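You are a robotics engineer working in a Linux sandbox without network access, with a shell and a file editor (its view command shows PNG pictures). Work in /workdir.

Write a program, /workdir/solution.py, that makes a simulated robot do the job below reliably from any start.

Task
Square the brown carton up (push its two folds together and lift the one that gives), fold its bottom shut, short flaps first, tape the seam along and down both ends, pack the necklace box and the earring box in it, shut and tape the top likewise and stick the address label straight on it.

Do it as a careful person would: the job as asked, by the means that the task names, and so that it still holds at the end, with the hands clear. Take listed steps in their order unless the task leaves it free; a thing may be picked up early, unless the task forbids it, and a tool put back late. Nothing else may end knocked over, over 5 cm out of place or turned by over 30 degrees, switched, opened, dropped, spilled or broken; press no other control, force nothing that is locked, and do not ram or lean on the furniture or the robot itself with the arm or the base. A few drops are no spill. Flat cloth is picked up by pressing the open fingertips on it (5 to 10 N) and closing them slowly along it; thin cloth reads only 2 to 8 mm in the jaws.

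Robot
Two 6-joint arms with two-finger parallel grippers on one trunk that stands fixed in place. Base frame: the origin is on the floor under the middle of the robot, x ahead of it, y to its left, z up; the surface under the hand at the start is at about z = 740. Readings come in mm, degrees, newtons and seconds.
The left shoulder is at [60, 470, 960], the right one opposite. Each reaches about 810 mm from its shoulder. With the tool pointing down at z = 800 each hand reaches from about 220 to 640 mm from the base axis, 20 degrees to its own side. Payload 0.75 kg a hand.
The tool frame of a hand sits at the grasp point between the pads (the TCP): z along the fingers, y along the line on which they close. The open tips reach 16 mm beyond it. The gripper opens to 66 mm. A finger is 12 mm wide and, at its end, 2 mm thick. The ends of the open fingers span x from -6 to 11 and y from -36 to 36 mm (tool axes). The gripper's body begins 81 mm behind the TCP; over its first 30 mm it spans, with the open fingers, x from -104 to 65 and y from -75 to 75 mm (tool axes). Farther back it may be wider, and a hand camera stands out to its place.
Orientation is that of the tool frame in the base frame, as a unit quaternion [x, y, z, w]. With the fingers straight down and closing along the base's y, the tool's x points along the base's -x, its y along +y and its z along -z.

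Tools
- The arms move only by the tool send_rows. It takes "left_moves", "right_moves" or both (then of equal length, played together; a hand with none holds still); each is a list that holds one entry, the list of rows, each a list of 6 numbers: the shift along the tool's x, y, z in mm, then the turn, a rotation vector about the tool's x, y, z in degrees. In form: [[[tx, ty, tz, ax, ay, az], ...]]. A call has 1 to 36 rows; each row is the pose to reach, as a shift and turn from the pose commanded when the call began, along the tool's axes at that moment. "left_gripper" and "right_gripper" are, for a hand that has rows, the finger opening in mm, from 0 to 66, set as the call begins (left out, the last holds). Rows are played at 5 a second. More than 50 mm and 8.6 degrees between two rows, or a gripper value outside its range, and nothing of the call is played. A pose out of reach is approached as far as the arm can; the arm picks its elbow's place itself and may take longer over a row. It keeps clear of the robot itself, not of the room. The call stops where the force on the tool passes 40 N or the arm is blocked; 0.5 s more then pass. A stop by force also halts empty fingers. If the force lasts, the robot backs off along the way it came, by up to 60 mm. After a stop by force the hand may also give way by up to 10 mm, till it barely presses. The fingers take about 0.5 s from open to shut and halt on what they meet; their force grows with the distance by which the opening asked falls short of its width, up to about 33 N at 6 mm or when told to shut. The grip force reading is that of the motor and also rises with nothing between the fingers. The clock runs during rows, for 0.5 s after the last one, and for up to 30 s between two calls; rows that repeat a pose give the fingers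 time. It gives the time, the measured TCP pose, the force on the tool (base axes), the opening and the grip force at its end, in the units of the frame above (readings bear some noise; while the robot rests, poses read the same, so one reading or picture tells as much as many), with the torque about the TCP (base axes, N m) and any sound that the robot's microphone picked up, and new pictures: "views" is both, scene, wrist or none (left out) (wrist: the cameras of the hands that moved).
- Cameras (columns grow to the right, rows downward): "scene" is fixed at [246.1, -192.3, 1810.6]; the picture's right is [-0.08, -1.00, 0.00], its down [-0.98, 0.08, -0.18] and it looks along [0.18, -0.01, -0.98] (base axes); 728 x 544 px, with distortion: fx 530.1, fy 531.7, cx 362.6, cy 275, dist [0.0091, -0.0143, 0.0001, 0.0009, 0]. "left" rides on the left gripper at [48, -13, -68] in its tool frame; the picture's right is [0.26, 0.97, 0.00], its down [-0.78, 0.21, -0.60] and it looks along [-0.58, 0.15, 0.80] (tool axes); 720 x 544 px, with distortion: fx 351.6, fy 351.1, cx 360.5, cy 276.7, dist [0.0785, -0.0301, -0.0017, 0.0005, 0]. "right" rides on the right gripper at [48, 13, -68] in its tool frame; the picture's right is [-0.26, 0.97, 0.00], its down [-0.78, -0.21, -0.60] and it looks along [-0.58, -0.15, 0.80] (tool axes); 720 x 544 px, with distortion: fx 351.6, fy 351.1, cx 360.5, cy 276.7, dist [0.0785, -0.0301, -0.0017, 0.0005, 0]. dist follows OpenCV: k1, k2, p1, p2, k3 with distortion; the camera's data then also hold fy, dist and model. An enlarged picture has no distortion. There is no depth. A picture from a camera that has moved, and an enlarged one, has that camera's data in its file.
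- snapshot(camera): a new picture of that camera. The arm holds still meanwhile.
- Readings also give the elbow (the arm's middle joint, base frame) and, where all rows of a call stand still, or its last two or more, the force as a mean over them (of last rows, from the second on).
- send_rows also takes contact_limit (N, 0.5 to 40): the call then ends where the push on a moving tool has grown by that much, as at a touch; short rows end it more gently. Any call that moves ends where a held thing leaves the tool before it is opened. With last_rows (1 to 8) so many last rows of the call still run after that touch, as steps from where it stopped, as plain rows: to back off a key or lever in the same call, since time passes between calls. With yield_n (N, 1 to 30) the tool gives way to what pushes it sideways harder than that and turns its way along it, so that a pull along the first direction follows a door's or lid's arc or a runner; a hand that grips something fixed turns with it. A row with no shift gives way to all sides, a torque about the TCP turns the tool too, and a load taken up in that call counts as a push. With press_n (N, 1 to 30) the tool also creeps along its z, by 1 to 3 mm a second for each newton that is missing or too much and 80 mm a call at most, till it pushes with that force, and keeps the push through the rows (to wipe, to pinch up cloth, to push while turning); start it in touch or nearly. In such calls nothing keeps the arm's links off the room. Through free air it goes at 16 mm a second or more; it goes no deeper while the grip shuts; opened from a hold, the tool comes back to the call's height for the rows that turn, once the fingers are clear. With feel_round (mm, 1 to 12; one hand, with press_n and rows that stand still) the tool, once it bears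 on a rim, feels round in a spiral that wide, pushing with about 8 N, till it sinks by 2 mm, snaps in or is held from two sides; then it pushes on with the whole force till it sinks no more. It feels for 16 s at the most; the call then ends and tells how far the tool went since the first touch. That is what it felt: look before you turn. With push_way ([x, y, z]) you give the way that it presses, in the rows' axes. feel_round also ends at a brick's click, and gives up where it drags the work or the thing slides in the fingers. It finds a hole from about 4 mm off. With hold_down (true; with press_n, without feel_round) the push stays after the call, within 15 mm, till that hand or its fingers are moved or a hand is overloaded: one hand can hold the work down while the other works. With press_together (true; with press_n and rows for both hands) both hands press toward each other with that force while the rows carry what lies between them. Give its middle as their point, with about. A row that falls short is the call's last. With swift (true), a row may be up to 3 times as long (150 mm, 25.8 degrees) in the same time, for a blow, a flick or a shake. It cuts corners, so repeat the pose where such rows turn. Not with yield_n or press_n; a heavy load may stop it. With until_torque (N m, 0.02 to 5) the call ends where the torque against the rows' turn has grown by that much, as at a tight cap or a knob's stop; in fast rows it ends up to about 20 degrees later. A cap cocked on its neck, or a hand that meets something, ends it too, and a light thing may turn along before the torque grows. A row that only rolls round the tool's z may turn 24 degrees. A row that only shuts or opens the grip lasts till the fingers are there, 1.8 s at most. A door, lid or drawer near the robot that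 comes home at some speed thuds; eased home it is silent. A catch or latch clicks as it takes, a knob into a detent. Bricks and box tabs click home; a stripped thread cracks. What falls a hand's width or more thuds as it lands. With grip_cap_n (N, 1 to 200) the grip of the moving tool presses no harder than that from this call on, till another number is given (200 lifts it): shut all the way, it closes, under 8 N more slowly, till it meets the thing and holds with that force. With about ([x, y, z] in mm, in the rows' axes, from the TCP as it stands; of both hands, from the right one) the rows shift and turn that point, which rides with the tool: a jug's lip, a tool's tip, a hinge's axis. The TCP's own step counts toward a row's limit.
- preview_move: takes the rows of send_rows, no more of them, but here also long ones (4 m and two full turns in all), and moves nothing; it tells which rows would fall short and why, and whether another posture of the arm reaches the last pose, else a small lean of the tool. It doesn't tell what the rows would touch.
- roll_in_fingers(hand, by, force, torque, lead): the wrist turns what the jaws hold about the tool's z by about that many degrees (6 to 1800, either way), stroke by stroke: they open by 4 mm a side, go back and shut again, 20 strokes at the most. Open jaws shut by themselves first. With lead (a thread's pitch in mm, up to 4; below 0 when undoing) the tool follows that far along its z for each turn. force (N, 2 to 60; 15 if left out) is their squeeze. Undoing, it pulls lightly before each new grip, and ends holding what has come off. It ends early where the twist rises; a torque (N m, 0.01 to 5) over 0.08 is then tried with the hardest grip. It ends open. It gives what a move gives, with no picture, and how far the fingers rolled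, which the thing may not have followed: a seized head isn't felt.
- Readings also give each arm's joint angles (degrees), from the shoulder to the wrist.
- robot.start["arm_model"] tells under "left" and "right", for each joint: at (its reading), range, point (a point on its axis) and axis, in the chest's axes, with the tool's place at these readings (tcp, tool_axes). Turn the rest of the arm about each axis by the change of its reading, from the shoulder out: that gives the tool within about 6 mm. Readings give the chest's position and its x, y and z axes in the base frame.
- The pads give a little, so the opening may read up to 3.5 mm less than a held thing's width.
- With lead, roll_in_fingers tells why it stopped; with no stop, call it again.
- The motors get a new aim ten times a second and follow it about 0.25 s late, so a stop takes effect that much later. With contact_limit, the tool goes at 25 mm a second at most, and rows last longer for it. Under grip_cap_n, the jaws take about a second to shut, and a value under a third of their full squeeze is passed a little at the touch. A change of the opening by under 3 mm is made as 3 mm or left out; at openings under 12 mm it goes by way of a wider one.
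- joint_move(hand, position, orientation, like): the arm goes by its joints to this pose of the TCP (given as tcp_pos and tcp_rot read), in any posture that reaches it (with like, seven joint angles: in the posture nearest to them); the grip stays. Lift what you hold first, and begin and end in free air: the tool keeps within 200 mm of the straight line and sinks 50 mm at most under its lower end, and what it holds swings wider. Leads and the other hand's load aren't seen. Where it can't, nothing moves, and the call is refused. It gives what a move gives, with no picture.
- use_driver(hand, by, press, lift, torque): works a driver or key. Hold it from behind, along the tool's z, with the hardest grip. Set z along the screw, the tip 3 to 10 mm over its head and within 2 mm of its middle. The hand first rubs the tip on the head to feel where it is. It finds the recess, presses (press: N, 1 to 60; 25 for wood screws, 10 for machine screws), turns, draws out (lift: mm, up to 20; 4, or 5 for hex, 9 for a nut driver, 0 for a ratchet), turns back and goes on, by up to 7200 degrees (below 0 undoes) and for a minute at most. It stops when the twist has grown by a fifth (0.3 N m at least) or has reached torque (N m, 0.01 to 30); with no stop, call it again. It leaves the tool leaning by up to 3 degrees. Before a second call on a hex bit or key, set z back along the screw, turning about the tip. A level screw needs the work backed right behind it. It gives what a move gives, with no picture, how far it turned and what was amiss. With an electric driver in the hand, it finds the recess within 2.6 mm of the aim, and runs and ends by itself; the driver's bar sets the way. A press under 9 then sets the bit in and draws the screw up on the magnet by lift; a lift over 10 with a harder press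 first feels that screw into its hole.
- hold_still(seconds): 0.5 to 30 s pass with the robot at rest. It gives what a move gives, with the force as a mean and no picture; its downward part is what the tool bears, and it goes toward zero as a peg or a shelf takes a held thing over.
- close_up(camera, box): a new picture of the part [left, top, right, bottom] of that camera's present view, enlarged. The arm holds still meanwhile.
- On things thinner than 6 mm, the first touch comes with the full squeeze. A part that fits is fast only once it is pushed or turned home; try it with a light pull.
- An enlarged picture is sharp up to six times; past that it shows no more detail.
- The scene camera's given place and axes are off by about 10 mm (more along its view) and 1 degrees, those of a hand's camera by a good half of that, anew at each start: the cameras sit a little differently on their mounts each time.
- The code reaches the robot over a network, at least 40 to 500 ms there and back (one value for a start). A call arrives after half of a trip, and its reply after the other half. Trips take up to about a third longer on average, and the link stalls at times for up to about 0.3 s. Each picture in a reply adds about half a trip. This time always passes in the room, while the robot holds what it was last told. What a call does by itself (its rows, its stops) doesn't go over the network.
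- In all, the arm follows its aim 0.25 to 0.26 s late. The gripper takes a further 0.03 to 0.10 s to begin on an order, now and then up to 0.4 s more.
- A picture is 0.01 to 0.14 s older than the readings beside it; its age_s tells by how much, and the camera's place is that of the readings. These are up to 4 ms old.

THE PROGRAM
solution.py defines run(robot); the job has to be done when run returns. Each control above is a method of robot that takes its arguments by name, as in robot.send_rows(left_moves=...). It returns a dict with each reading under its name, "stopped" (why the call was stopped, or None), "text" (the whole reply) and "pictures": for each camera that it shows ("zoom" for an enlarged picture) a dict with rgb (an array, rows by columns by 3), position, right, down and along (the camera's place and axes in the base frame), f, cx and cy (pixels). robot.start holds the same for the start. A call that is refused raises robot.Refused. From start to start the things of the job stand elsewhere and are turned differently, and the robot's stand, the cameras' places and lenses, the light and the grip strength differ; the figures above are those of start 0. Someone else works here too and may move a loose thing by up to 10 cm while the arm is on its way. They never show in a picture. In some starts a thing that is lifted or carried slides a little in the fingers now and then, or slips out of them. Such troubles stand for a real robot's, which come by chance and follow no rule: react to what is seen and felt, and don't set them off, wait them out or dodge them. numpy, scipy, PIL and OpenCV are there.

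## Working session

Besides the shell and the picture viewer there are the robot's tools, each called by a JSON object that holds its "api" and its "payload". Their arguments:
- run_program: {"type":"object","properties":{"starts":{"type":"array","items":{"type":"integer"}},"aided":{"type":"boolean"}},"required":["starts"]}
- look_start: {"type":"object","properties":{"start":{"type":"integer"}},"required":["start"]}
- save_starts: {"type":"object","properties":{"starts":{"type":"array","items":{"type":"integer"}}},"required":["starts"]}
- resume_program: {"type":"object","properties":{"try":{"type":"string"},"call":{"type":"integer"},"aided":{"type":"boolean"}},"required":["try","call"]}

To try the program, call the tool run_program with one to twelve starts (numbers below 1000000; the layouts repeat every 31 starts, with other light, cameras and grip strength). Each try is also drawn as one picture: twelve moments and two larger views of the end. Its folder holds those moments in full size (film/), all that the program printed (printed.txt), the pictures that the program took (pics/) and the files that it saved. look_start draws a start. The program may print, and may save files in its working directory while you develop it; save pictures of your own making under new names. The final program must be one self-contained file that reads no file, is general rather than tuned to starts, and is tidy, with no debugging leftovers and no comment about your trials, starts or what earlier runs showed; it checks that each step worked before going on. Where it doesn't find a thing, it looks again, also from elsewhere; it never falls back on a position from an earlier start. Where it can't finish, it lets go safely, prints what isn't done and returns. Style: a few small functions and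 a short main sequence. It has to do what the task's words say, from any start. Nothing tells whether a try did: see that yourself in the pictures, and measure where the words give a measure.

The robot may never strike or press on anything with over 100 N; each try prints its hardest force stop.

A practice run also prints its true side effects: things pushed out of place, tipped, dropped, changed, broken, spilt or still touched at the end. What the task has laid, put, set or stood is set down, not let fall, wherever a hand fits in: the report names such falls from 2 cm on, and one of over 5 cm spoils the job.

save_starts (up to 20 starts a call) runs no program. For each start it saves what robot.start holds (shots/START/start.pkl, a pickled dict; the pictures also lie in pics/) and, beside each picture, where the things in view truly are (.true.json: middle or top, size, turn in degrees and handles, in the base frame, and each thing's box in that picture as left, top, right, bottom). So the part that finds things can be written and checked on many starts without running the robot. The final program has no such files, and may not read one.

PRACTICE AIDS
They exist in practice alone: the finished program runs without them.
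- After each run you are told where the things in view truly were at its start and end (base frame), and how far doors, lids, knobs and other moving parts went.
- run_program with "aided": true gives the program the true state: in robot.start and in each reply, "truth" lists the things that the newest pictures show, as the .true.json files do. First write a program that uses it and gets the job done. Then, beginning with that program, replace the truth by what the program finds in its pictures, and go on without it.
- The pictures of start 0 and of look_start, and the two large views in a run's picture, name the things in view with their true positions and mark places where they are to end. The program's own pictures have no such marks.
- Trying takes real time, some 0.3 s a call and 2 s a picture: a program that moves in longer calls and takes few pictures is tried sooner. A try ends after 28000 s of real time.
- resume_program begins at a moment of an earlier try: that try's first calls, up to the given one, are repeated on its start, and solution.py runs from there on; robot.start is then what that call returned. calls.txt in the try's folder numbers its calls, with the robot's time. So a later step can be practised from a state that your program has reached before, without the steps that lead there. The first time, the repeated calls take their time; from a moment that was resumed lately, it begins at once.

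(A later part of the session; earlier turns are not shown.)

```bash
cd /workdir; ls; wc -l src/*
```

```text
__pycache__
dev
lg
mk
mkr
mks
mont.py
out
pics
runs
shots
show
solution.py
src
src_089
src_090
src_091
start0
summ.py
    14 src/dv_b1.py
    28 src/dv_hooks.py
   131 src/dv_run.py
    20 src/dv_survey.py
   195 src/s1_geometry.py
   199 src/s2_robot.py
   205 src/s3_room.py
   132 src/s4_calib.py
   210 src/s5_vision.py
   231 src/s6_things.py
   155 src/s7_senses.py
   498 src/s8_a_carton.py
   335 src/s8_b_tape.py
   163 src/s9_main.py
  2516 total
```

```bash
cd /workdir; cat src/s1_geometry.py src/s2_robot.py src/s3_room.py
```

```text
"""Square a flat carton, tape its bottom, pack two boxes, tape its top and label it.

Lengths are in mm, angles in degrees, forces in newtons. A pose is (position, rotation matrix) in the base frame.
"""
import copy
import itertools
from contextlib import suppress
from functools import reduce

import cv2
import numpy as np
from scipy.optimize import least_squares
from scipy.spatial.transform import Rotation

X, Y, Z = np.eye(3)
TABLE = 740


class Trouble(Exception):
    """A step can't go on as planned."""


class NoWay(Trouble):
    """An arm can't reach a pose, or not without touching something."""


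class Dropped(Trouble):
    """What a hand held has left its fingers."""


class Lost(Trouble):
    """A thing isn't where or how it was expected."""


# ---------------------------------------------------------------- geometry

def sin(deg):
    return np.sin(np.radians(deg))


def cos(deg):
    return np.cos(np.radians(deg))


def wrap(deg, period=360):
    return (deg + period / 2) % period - period / 2


def norm(v):
    return np.linalg.norm(v)


def unit(v):
    return np.asarray(v, float) / norm(v)


def heading(v):
    return np.degrees(np.arctan2(v[1], v[0]))


def cross(a, b):
    return np.array([a[1] * b[2] - a[2] * b[1], a[2] * b[0] - a[0] * b[2], a[0] * b[1] - a[1] * b[0]])


def rx(deg):
    c, s = cos(deg), sin(deg)
    return np.array([[1, 0, 0], [0, c, -s], [0, s, c]])


def ry(deg):
    c, s = cos(deg), sin(deg)
    return np.array([[c, 0, s], [0, 1, 0], [-s, 0, c]])


def rz(deg):
    c, s = cos(deg), sin(deg)
    return np.array([[c, -s, 0], [s, c, 0], [0, 0, 1]])


def frame(z, y):
    """Axes with this z, and a y as near to the given one as can be."""
    z = unit(z)
    y = unit(y - z * np.dot(y, z))
    return np.column_stack([cross(y, z), y, z])


def angle_between(A, B):
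    return np.degrees(np.arccos(np.clip((np.sum(A * B) - 1) / 2, -1, 1)))


def turn_between(A, B):
    return Rotation.from_matrix(A.T @ B).as_rotvec()


def between(a, b, t):
    return a[0] + (b[0] - a[0]) * t, a[1] @ Rotation.from_rotvec(turn_between(a[1], b[1]) * t).as_matrix()


def shifted(pose, by):
    return pose[0] + by, pose[1]


def wrench(force, lever):
    return np.r_[force, cross(lever, force) / 1000]


DOWN = frame(-Z, Y)


def aimed(bearing, dip, roll=0):
    """A tool that points along the bearing and dips. Without roll it closes level and its motor is on top."""
    return rz(bearing) @ ry(dip - 90) @ DOWN @ rz(roll)


def tip_at(point, R, force=np.zeros(3), side=0):
    """Pose that puts the fingertips' end at the point, with the load of a force that acts on them there."""
    lever = R @ [4, side, 16]
    return point - lever, R, wrench(force, lever)


# ---------------------------------------------------------------- the arms' kinematics

SIDE = {'left': 1, 'right': -1}
UPPER_ARM, FOREARM, HAND = 305.9, 300.0, 199.8
LOWEST, HIGHEST = np.array([[-175., -104, 2, -175, -105, -175], [175, 70, 178, 175, 126, 175]])
FLANGE = ry(90)


def other(hand):
    return 'left' if hand == 'right' else 'right'


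def shoulder(hand):
    return np.array([60., 470 * SIDE[hand], 960])


def chain(hand, q):
    """The tool's pose, the joints' axes and a point on each."""
    s, base = SIDE[hand], shoulder(hand)
    turret = rz(-s * q[0])
    elbow = base + turret @ ry(q[1] - 78.75)[:, 0] * UPPER_ARM
    fore = turret @ ry(q[1] + q[2] - 90)
    wrist = elbow + fore[:, 0] * FOREARM
    fork = fore @ rx(-s * q[3])
    R = fork @ ry(q[4]) @ rx(-s * q[5]) @ FLANGE
    axes = np.array([-s * Z, turret[:, 1], turret[:, 1], -s * fore[:, 0], fork[:, 1], -s * R[:, 2]])
    return wrist + R[:, 2] * HAND, R, axes, np.array([base, base, elbow, wrist, wrist, wrist])


def forward(hand, q):
    return chain(hand, q)[:2]


def postures(hand, p, R):
    """The joint angles that reach a pose, with the wrist bent either way."""
    s = SIDE[hand]
    w = p - R[:, 2] * HAND - shoulder(hand)
    d = norm(w)
    if not 20 < d < UPPER_ARM + FOREARM - .5:
        return []
    bearing, rise = heading(w), np.degrees(np.arcsin(w[2] / d))
    upper = rise + np.degrees(np.arccos((UPPER_ARM ** 2 + d * d - FOREARM ** 2) / (2 * UPPER_ARM * d)))
    fore = rise - np.degrees(np.arccos((FOREARM ** 2 + d * d - UPPER_ARM ** 2) / (2 * FOREARM * d)))
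    M = (rz(bearing) @ ry(-fore)).T @ R @ FLANGE.T
    a, b, c = heading([-M[2, 0], M[1, 0]]), np.degrees(np.arccos(np.clip(M[0, 0], -1, 1))), heading([M[0, 2], M[0, 1]])
    arm = [-s * bearing, 78.75 - upper, 11.25 + upper - fore]
    return [np.array(arm + [wrap(-s * (a + k)), sign * b, wrap(-s * (c + k))]) for k, sign in ((0, 1), (180, -1))]


def inverse(hand, pose, near):
    return min(postures(hand, *pose[:2]), key=lambda q: np.abs(q - near).sum(), default=None)


def joint_margin(q):
    return -99 if q is None else min((q - LOWEST).min(), (HIGHEST - q).min(), q[2] - 12)


SAG = np.array([0, -.22, -.11, -.67, -.66, 0])
GIVE = np.array([.18, .18, .2, .75, .75, 2.3])
FRICTION, LOAD_FRICTION = np.array([[.17, .49, .12, .14, .17, .15], [0, .09, .09, 0, 0, 0]])


def joint_lag(hand, q, way, load):
    """How far the soft joints must be told beyond q, given the way they last moved and the load on the tool."""
    p, R, axes, points = chain(hand, q)
    _, _, elbow, wrist = points[:4]
    masses = ((.8, (points[0] + elbow) / 2, 2), (.3, elbow * .7 + wrist * .3, 3), (.4, elbow * .2 + wrist * .8, 4),
              (.15, wrist + R[:, 2] * 50, 5), (.55, p - R @ [10, 0, 105], 6))
    own = np.zeros(6)
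    for mass, place, count in masses:
        own[:count] += mass * .00981 * (np.cross(place - points, -Z) * axes).sum(1)[:count]
    extra = np.cross(axes, p - points) @ load[:3] / 1000 + axes @ load[3:]
    return SAG * own - GIVE * extra + way * (FRICTION + LOAD_FRICTION * np.abs(own + extra))


# ---------------------------------------------------------------- moving and looking

class Arm:
    """An arm in true poses: its readings and commands are corrected for joint offsets, sag and friction."""

    def __init__(self, hand):
        self.hand, self.command = hand, None
        self.offsets, self.mount, self.bias, self.way, self.load = np.zeros((5, 6))
        self.held, self.busy = None, False

    def read(self, reply):
        hand = self.hand
        self.told = np.array(reply[hand + '_tcp_pos']), Rotation.from_quat(reply[hand + '_tcp_rot']).as_matrix()
        coarse = np.delete(np.array(reply[hand + '_joint angles'], float), 2)
        fine = inverse(hand, self.told, coarse)
        self.q = (fine if fine is not None and np.abs(fine - coarse).max() < 1 else coarse) + self.offsets
        self.opening = reply[hand + '_opening']

    @property
    def pose(self):
        return forward(self.hand, self.q)

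    @property
    def aim(self):
        return forward(self.hand, self.goal)

    def cargo(self):
        """What it holds, as boxes in the tool's frame."""
        return self.held.boxes() if self.held else []

    def order(self, q, load=np.zeros(6)):
        """Make q the goal and give the pose to command for it."""
        self.way = np.clip(self.way + (q - self.goal) / .15, -1, 1)
        self.goal, self.load = q, load
        if self.held:
            load = load + wrench(-Z * self.held.weight, self.aim[1] @ self.held.at(*self.held.middle))
        return forward(self.hand, q - self.offsets + joint_lag(self.hand, q, self.way, load) + self.bias)


class Bot:
    """Both arms, the cameras and the microphone."""

    def __init__(self, robot):
        self.robot, self.sounds, self.scene_error, self.whole_views = robot, [], np.zeros(6), {}
        self.arms = {hand: Arm(hand) for hand in SIDE}
        self.left, self.right = self.arms.values()
        for arm in self.arms.values():
            arm.read(robot.start)

    def call(self, control, **arguments):
        try:
            reply = getattr(self.robot, control)(**arguments)
        except self.robot.Refused as refusal:
            raise NoWay(f'{control} was refused: {refusal}') from None
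        if 'left_tcp_pos' in reply:
            for arm in self.arms.values():
                arm.read(reply)
        self.sounds += (reply.get('heard') or '').replace(',', ' ').split()
        return reply

    def jump(self, hand, q=None):
        """Go to q by the joints, or stay. Afterwards the commanded pose is known."""
        arm = self.arms[hand]
        arm.goal, arm.bias = arm.q, np.zeros(6)
        q = arm.q if q is None else q
        p, R = arm.command = arm.order(q)
        try:
            self.call('joint_move', hand=hand, position=p.tolist(), like=np.insert(q - arm.offsets, 2, 0).tolist(),
                      orientation=Rotation.from_matrix(R).as_quat().tolist())
        except NoWay:
            arm.goal, arm.command = arm.q, arm.told

    def play(self, commands, grips=None, **options):
        """Send commanded poses, a list for each hand that moves, in rows that the robot accepts."""
        rows = {hand: [self.arms[hand].command] for hand in commands}
        for step in zip(*commands.values()):
            pairs = [(row[-1], pose) for row, pose in zip(rows.values(), step)]
            parts = 1 + int(max(max(norm(a[0] - b[0]) / 48, angle_between(a[1], b[1]) / 8.2) for a, b in pairs))
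            for row, (a, b) in zip(rows.values(), pairs):
                row += [between(a, b, (k + 1) / parts) for k in range(parts)]
        for first in range(1, max(map(len, rows.values()), default=0), 36):
            arguments = {hand + '_gripper': opening for hand, opening in (grips or {}).items()}
            for hand, row in rows.items():
                (p0, R0), poses = self.arms[hand].command, row[first:first + 36]
                arguments[hand + '_moves'] = [[[*R0.T @ (p - p0), *np.degrees(turn_between(R0, R))] for p, R in poses]]
            try:
                stop = self.call('send_rows', **arguments, **options)['stopped']
            except NoWay as refusal:
                stop = str(refusal)
            if stop:
                for hand in SIDE:
                    self.jump(hand)
                raise (Dropped if 'left the tool' in stop else Trouble)(stop.split(';')[0])
            for hand, row in rows.items():
                self.arms[hand].command = row[first:first + 36][-1]

    def follow(self, paths, speed=20, turn=5):
        """Move straight through poses, at so many mm and degrees a row. A pose's third part is its expected load."""
        last = {hand: (*self.arms[hand].aim, self.arms[hand].load, self.arms[hand].goal) for hand in paths}
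        steps = {hand: [] for hand in paths}
        for stage in zip(*paths.values()):
            pairs = [(last[hand], (*pose, np.zeros(6))[:3]) for hand, pose in zip(paths, stage)]
            parts = max(max(norm(a[0] - b[0]) / speed, angle_between(a[1], b[1]) / turn, norm(a[2] - b[2]) / 2)
                        for a, b in pairs)
            for hand, (a, b) in zip(paths, pairs):
                q = a[3]
                for t in np.linspace(0, 1, int(parts) + 2)[1:]:
                    q = inverse(hand, between(a, b, t), q)
                    if q is None or (q < LOWEST).any() or (q > HIGHEST).any():
                        raise NoWay(f'the {hand} hand does not reach {b[0].round()}')
                    steps[hand].append((q, a[2] + (b[2] - a[2]) * t))
                last[hand] = (*b, q)
        self.play({hand: [self.arms[hand].order(*step) for step in way] for hand, way in steps.items()})

    def go(self, hand, *poses, **pace):
        self.follow({hand: poses}, **pace)

    def swing(self, goals, grips=None):
        """Move each hand's joints evenly to its goal."""
        rows = 1
        for hand, q in goals.items():
            poses = [forward(hand, step) for step in np.linspace(self.arms[hand].goal, q, 13)]
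            rows = max(rows, *(12 * max(norm(a[0] - b[0]) / 34, angle_between(a[1], b[1]) / 6.5)
                               for a, b in zip(poses, poses[1:])))
        ways = {hand: [*np.linspace(self.arms[hand].goal, q, int(rows) + 2)[1:], q] for hand, q in goals.items()}
        self.play({hand: [self.arms[hand].order(q) for q in way] for hand, way in ways.items()}, grips)

    def grip(self, hand, opening, force=200):
        arm = self.arms[hand]
        self.play({hand: [arm.command] * 2}, {hand: opening}, **({'grip_cap_n': force} if opening < arm.opening else {}))

    def wait(self, seconds):
        self.call('hold_still', seconds=seconds)

    def settle(self, hand, within=1.2):
        """In free air, take out what the joints still lack of their goal."""
        arm = self.arms[hand]
        for _ in range(3):
            miss = arm.goal - arm.q
            if norm(arm.aim[0] - arm.pose[0]) < within and np.abs(miss).max() < .6:
                return
            large = np.abs(miss) > .06
            arm.bias = arm.bias + np.where(large & (miss * arm.way > 0), miss * .9, 0)
            arm.way = np.where(large, np.sign(miss), arm.way)
            self.play({hand: [arm.order(arm.goal, arm.load)] * 2})

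    def view(self, camera='scene', box=None):
        if box is None:
            picture = self.call('snapshot', camera=camera)['pictures'][camera]
        else:
            picture = self.call('close_up', camera=camera, box=[int(v) for v in box])['pictures']['zoom']
        arm = self.arms.get(camera)
        view = View(picture, camera, arm and arm.q - arm.offsets)
        view.eye = view.corrected(*((arm.offsets, arm.mount) if arm else (None, self.scene_error)))
        view.arms = {hand: (arm.q, arm.opening) for hand, arm in self.arms.items()}
        if box is None:
            self.whole_views[camera] = view
        return view


class View:
    """A picture, freed of distortion, and its camera. The eye is the camera's true place and axes."""

    def __init__(self, picture, camera, q):
        self.camera, self.q = camera, q
        self.K = np.array([[picture['f'], 0, picture['cx']], [0, picture.get('fy', picture['f']), picture['cy']], Z])
        self.rgb = cv2.undistort(picture['rgb'], self.K, np.array(picture.get('dist', np.zeros(5)), float))
        self.size = np.array(self.rgb.shape[1::-1])
        axes = Rotation.from_matrix(np.column_stack([picture[k] for k in ('right', 'down', 'along')])).as_matrix()
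        self.eye = self.told = np.array(picture['position'], float), axes

    def corrected(self, offsets, mount):
        place, axes = self.told
        if self.q is None:
            return place + mount[:3], Rotation.from_rotvec(np.radians(mount[3:])).as_matrix() @ axes
        (p0, R0), (p1, R1) = forward(self.camera, self.q), forward(self.camera, self.q + offsets)
        return p1 + R1 @ (R0.T @ (place - p0) + mount[:3]), R1 @ rx(mount[3]) @ ry(mount[4]) @ R0.T @ axes

    def pixels(self, points, eye=None):
        place, axes = eye or self.eye
        seen = (np.asarray(points, float) - place) @ axes @ self.K.T
        return np.clip(seen[..., :2] / np.maximum(seen[..., 2:], 1e-3), -1e4, 1e4)

    def rays(self, pixels, eye=None):
        return np.column_stack([pixels, np.ones(len(pixels))]) @ np.linalg.inv(self.K).T @ (eye or self.eye)[1].T

    def on_plane(self, pixels, point, normal=Z, eye=None):
        place, rays = (eye or self.eye)[0], self.rays(pixels, eye)
        return place + rays * ((point - place) @ normal / (rays @ normal))[:, None]

    def sample(self, points, image=None):
        """The picture, or a map of its size, at a grid of points in the room."""
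        return cv2.remap(self.rgb if image is None else image, self.pixels(points).astype(np.float32), None, cv2.INTER_LINEAR)

    def box_round(self, points):
        uv = self.pixels(points)
        return np.r_[np.clip(uv.min(0), 0, self.size - 40), np.clip(uv.max(0), 40, self.size)]


# ---------------------------------------------------------------- keeping clear of things

class Box:
    def __init__(self, centre, R, size):
        self.centre, self.R, self.half = np.asarray(centre, float), R, np.asarray(size, float) / 2

    @property
    def yaw(self):
        return heading(self.R[:, 0])

    def at(self, x, y, z):
        return self.centre + self.R @ [x, y, z]

    def but(self, **changes):
        new = copy.copy(self)
        vars(new).update(changes)
        return new

    def moved(self, p, R):
        return self.but(centre=p + R @ self.centre, R=R @ self.R)

    def seen_from(self, p, R):
        return self.moved(-R.T @ p, R.T)

    def grown(self, by):
        return self.but(half=self.half + by)

    def spots(self, shares):
        return self.centre + (shares * self.half) @ self.R.T

    def skin(self, step=1e3):
        """Points on its surface; without a step, its corners."""
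        grid = np.stack(np.meshgrid(*[np.linspace(-1, 1, int(2 * h / step) + 2) for h in self.half]), -1).reshape(-1, 3)
        return self.spots(grid[np.abs(grid).max(1) > .999])


def span(low, high):
    return Box(np.add(low, high) / 2, np.eye(3), np.abs(np.subtract(high, low)))


def rod(a, b, width):
    return Box((a + b) / 2, frame(b - a, np.array([.1, .2, 1])), (width, width, norm(b - a)))


def gaps(points, boxes, radii=0):
    """How far balls round the points keep from each box."""
    local = points @ np.hstack([box.R for box in boxes]) - np.concatenate([box.centre @ box.R for box in boxes])
    beyond = (np.abs(local) - np.concatenate([box.half for box in boxes])).reshape(len(points), -1, 3)
    outside = np.maximum(beyond, 0)
    depth = np.minimum(np.maximum(np.maximum(beyond[..., 0], beyond[..., 1]), beyond[..., 2]), 0)
    return (np.sqrt(np.einsum('ijk,ijk->ij', outside, outside)) + depth - np.reshape(radii, (-1, 1))).min(0)


PLATFORM = span((-400, -650, 633), (175, 650, 835))
GRIPPER = [span((-22, -75, -103), (22, 75, -81)), span((-104, -22, -111), (-22, 22, -96)),
           span((-125, -22, -145), (-22, 22, -111)), span((22, -24, -92), (65, 24, -66)),
           span((-32, -32, -200), (32, 32, -103))]
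GRIPPER_SKIN = np.vstack([box.skin(14) for box in GRIPPER])
FINGER = np.linspace(np.linspace([(-1, 0, 16), (-1, 2, 16)], [(9, 0, 16), (9, 2, 16)], 3),
                     np.linspace([(-34, 4, -62), (-34, 33, -62)], [(31, 4, -62), (31, 33, -62)], 3), 8).reshape(-1, 3)
SWEEP = np.array([10, 9, 7, 3.5, 3.5, 2.5])


def arm_boxes(hand, q, opening):
    p, R, _, points = chain(hand, q)
    w = opening / 2
    fingers = [span((-34, -w - 33, -81), (31, w + 33, -25)), span((-17, -w - 17, -25), (20, w + 17, 16))]
    return [box.moved(p, R) for box in GRIPPER + fingers] + [rod(*points[2:4], 76), rod(*points[1:3], 80)]


def clearances(hand, q, opening, room, load=None, touching=False):
    """How far the arm and its load keep from each box. Touching, the fingertips may go somewhat into them."""
    p, R, _, points = chain(hand, q)
    finger = FINGER + Y * opening / 2
    slack = -18 * np.clip((finger[:, 2] + 50) / 66, 0, 1) * touching
    hard = GRIPPER_SKIN if load is None else np.vstack([GRIPPER_SKIN, load])
    links = np.vstack([np.linspace(points[3], points[2], 9), np.linspace(points[2], points[1], 7)[1:5]])
    balls = np.vstack([p + np.vstack([finger, finger * [1, -1, 1], hard]) @ R.T, links])
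    return gaps(balls, room, np.r_[slack, slack, np.zeros(len(hard)), np.full(len(links), 42)])


def trace(hand, poses, q):
    """Joint angles through the poses, from q on, or None where the arm can't follow smoothly."""
    way = []
    for last, pose in zip(poses[:1] + poses, poses):
        parts = 1 + int(angle_between(last[1], pose[1]) / 15)
        for k in range(1, parts + 1):
            new = inverse(hand, pose if k == parts else between(last, pose, k / parts), q)
            if joint_margin(new) < 2 or new[4] * np.sign(q[4]) < 12 or np.abs(new - q).max() > 60:
                return None
            q = new
        way.append(q)
    return way


class Plan:
    """Of the options (key: poses) for a hand, the one that leaves most room. Rooms: one for all poses, or one each."""

    def __init__(self, hand, options, opening, rooms, load=None, bar=-25, cost=lambda *key: 0):
        self.hand, self.opening, self.score, self.joints = hand, opening, bar, None
        for key, poses in options.items():
            for first in postures(hand, *poses[0][:2]):
                way = trace(hand, poses, first)
                score = self.rate(way, rooms if isinstance(rooms[0], list) else [rooms] * len(poses), load, cost(*key))
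                if score > self.score:
                    self.score, self.key, self.poses, self.joints = score, key, poses, way
        if self.joints is None:
            raise NoWay(f'the {hand} hand has no room to work')

    def rate(self, way, rooms, load, cost):
        if way is None:
            return -np.inf
        cost += max(max(0, 20 - joint_margin(q)) * .6 + max(0, 25 - abs(q[4])) * .5 for q in way)
        cost += .03 * np.abs(np.diff(way, axis=0)).sum() + .02 * abs(way[0][3])
        score = 30 - cost
        for q, room in list(zip(way, rooms))[::-1]:
            if score > self.score:
                score = min(score, clearances(self.hand, q, self.opening, room, load, True).min() - cost)
        return score

    def boxes(self):
        return [box for q in self.joints for box in arm_boxes(self.hand, q, self.opening)]


def route(hand, a, b, opening, room, load=None):
    """Joint angles to pass on a free way from a to b."""
    ends = [(q, clearances(hand, q, opening, room, load) - 3) for q in (a, b)]

    def free(u, v):
        for t in sorted(np.linspace(0, 1, int(np.abs(v - u) @ SWEEP / 30) + 2)[1:], key=lambda t: abs(t - .6)):
            q = u + (v - u) * t
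            need = np.minimum(25, np.minimum(*(gap + np.abs(q - end) @ SWEEP * .04 for end, gap in ends)))
            if (clearances(hand, q, opening, room, load) < need).any():
                return False
        return True

    def raised(q, by):
        up = inverse(hand, shifted(forward(hand, q), by * Z), q)
        if joint_margin(up) > 2 and np.abs(up - q).max() < 60:
            return up
        return np.clip(q - [0, by / 8, 0, 0, 0, 0], LOWEST + 2, HIGHEST - 2)

    for via in [[]] + [[raised(q, by) for q in qs] for by in (60, 130, 220) for qs in ((a,), (b,), (a, b))]:
        if all(free(u, v) for u, v in zip([a] + via, via + [b])):
            return via + [b]
    way = random_route(a, b, free)
    if way is None:
        raise NoWay(f'the {hand} arm has no free way')
    short = []
    while len(way) > 1:
        way = way[next(i for i in range(len(way) - 1, 0, -1) if i == 1 or free(way[0], way[i])):]
        short.append(way[0])
    return short


def random_route(a, b, free):
    """Grow trees of free steps from both ends till they meet."""
    rng, trees = np.random.default_rng(0), ([[a]], [[b]])

    def nearest(tree, q):
        return min(tree, key=lambda way: np.abs(way[-1] - q) @ SWEEP)

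    for k in range(1500):
        aim = a + (b - a) * rng.random() + rng.normal([0, -15, 0, 0, 0, 0], [25, 25, 25, 40, 35, 40])
        aim = np.clip(aim, LOWEST + 3, HIGHEST - 3)
        way = nearest(trees[k % 2], aim)
        step = aim - way[-1]
        q = way[-1] + step * min(1, rng.choice([60, 200, 500]) / (np.abs(step) @ SWEEP))
        if free(way[-1], q):
            trees[k % 2].append(way + [q])
            rest = nearest(trees[1 - k % 2], q)
            if free(q, rest[-1]):
                return (way + [q] + rest[::-1])[::1 - 2 * (k % 2)]
    return None


def bulk(arm):
    """An arm and what it holds, as boxes in the room."""
    return arm_boxes(arm.hand, arm.goal, arm.opening) + [box.moved(*arm.aim) for box in arm.cargo()]


def skin(boxes, step=20):
    return np.vstack([box.skin(step) for box in boxes])


def travel(bot, hand, q, room, opening=None):
    """Take an arm to q, clear of the room and of the other arm."""
    arm, room = bot.arms[hand], room + bulk(bot.arms[other(hand)])
    load, opening = (skin(arm.cargo()), None) if arm.held else (None, opening)
    for via in route(hand, arm.goal, q, arm.opening if opening is None else opening, room, load):
        bot.swing({hand: via}, None if opening is None else {hand: opening})
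    if np.abs(arm.q - q).max() > 12:
        bot.jump(hand, q)


def rise(bot, hands, height):
    """Lift hands straight up, or also toward their shoulders as far as their reach asks."""
    def above(arm):
        home = unit((shoulder(arm.hand) - arm.aim[0]) * [1, 1, 0])
        poses = [shifted(arm.aim, Z * height + home * back) for back in range(0, 96, 12)]
        return next((pose for pose in poses if joint_margin(inverse(arm.hand, pose, arm.goal)) > 4), arm.aim)

    bot.follow({hand: [above(bot.arms[hand])] for hand in hands}, speed=12)
```

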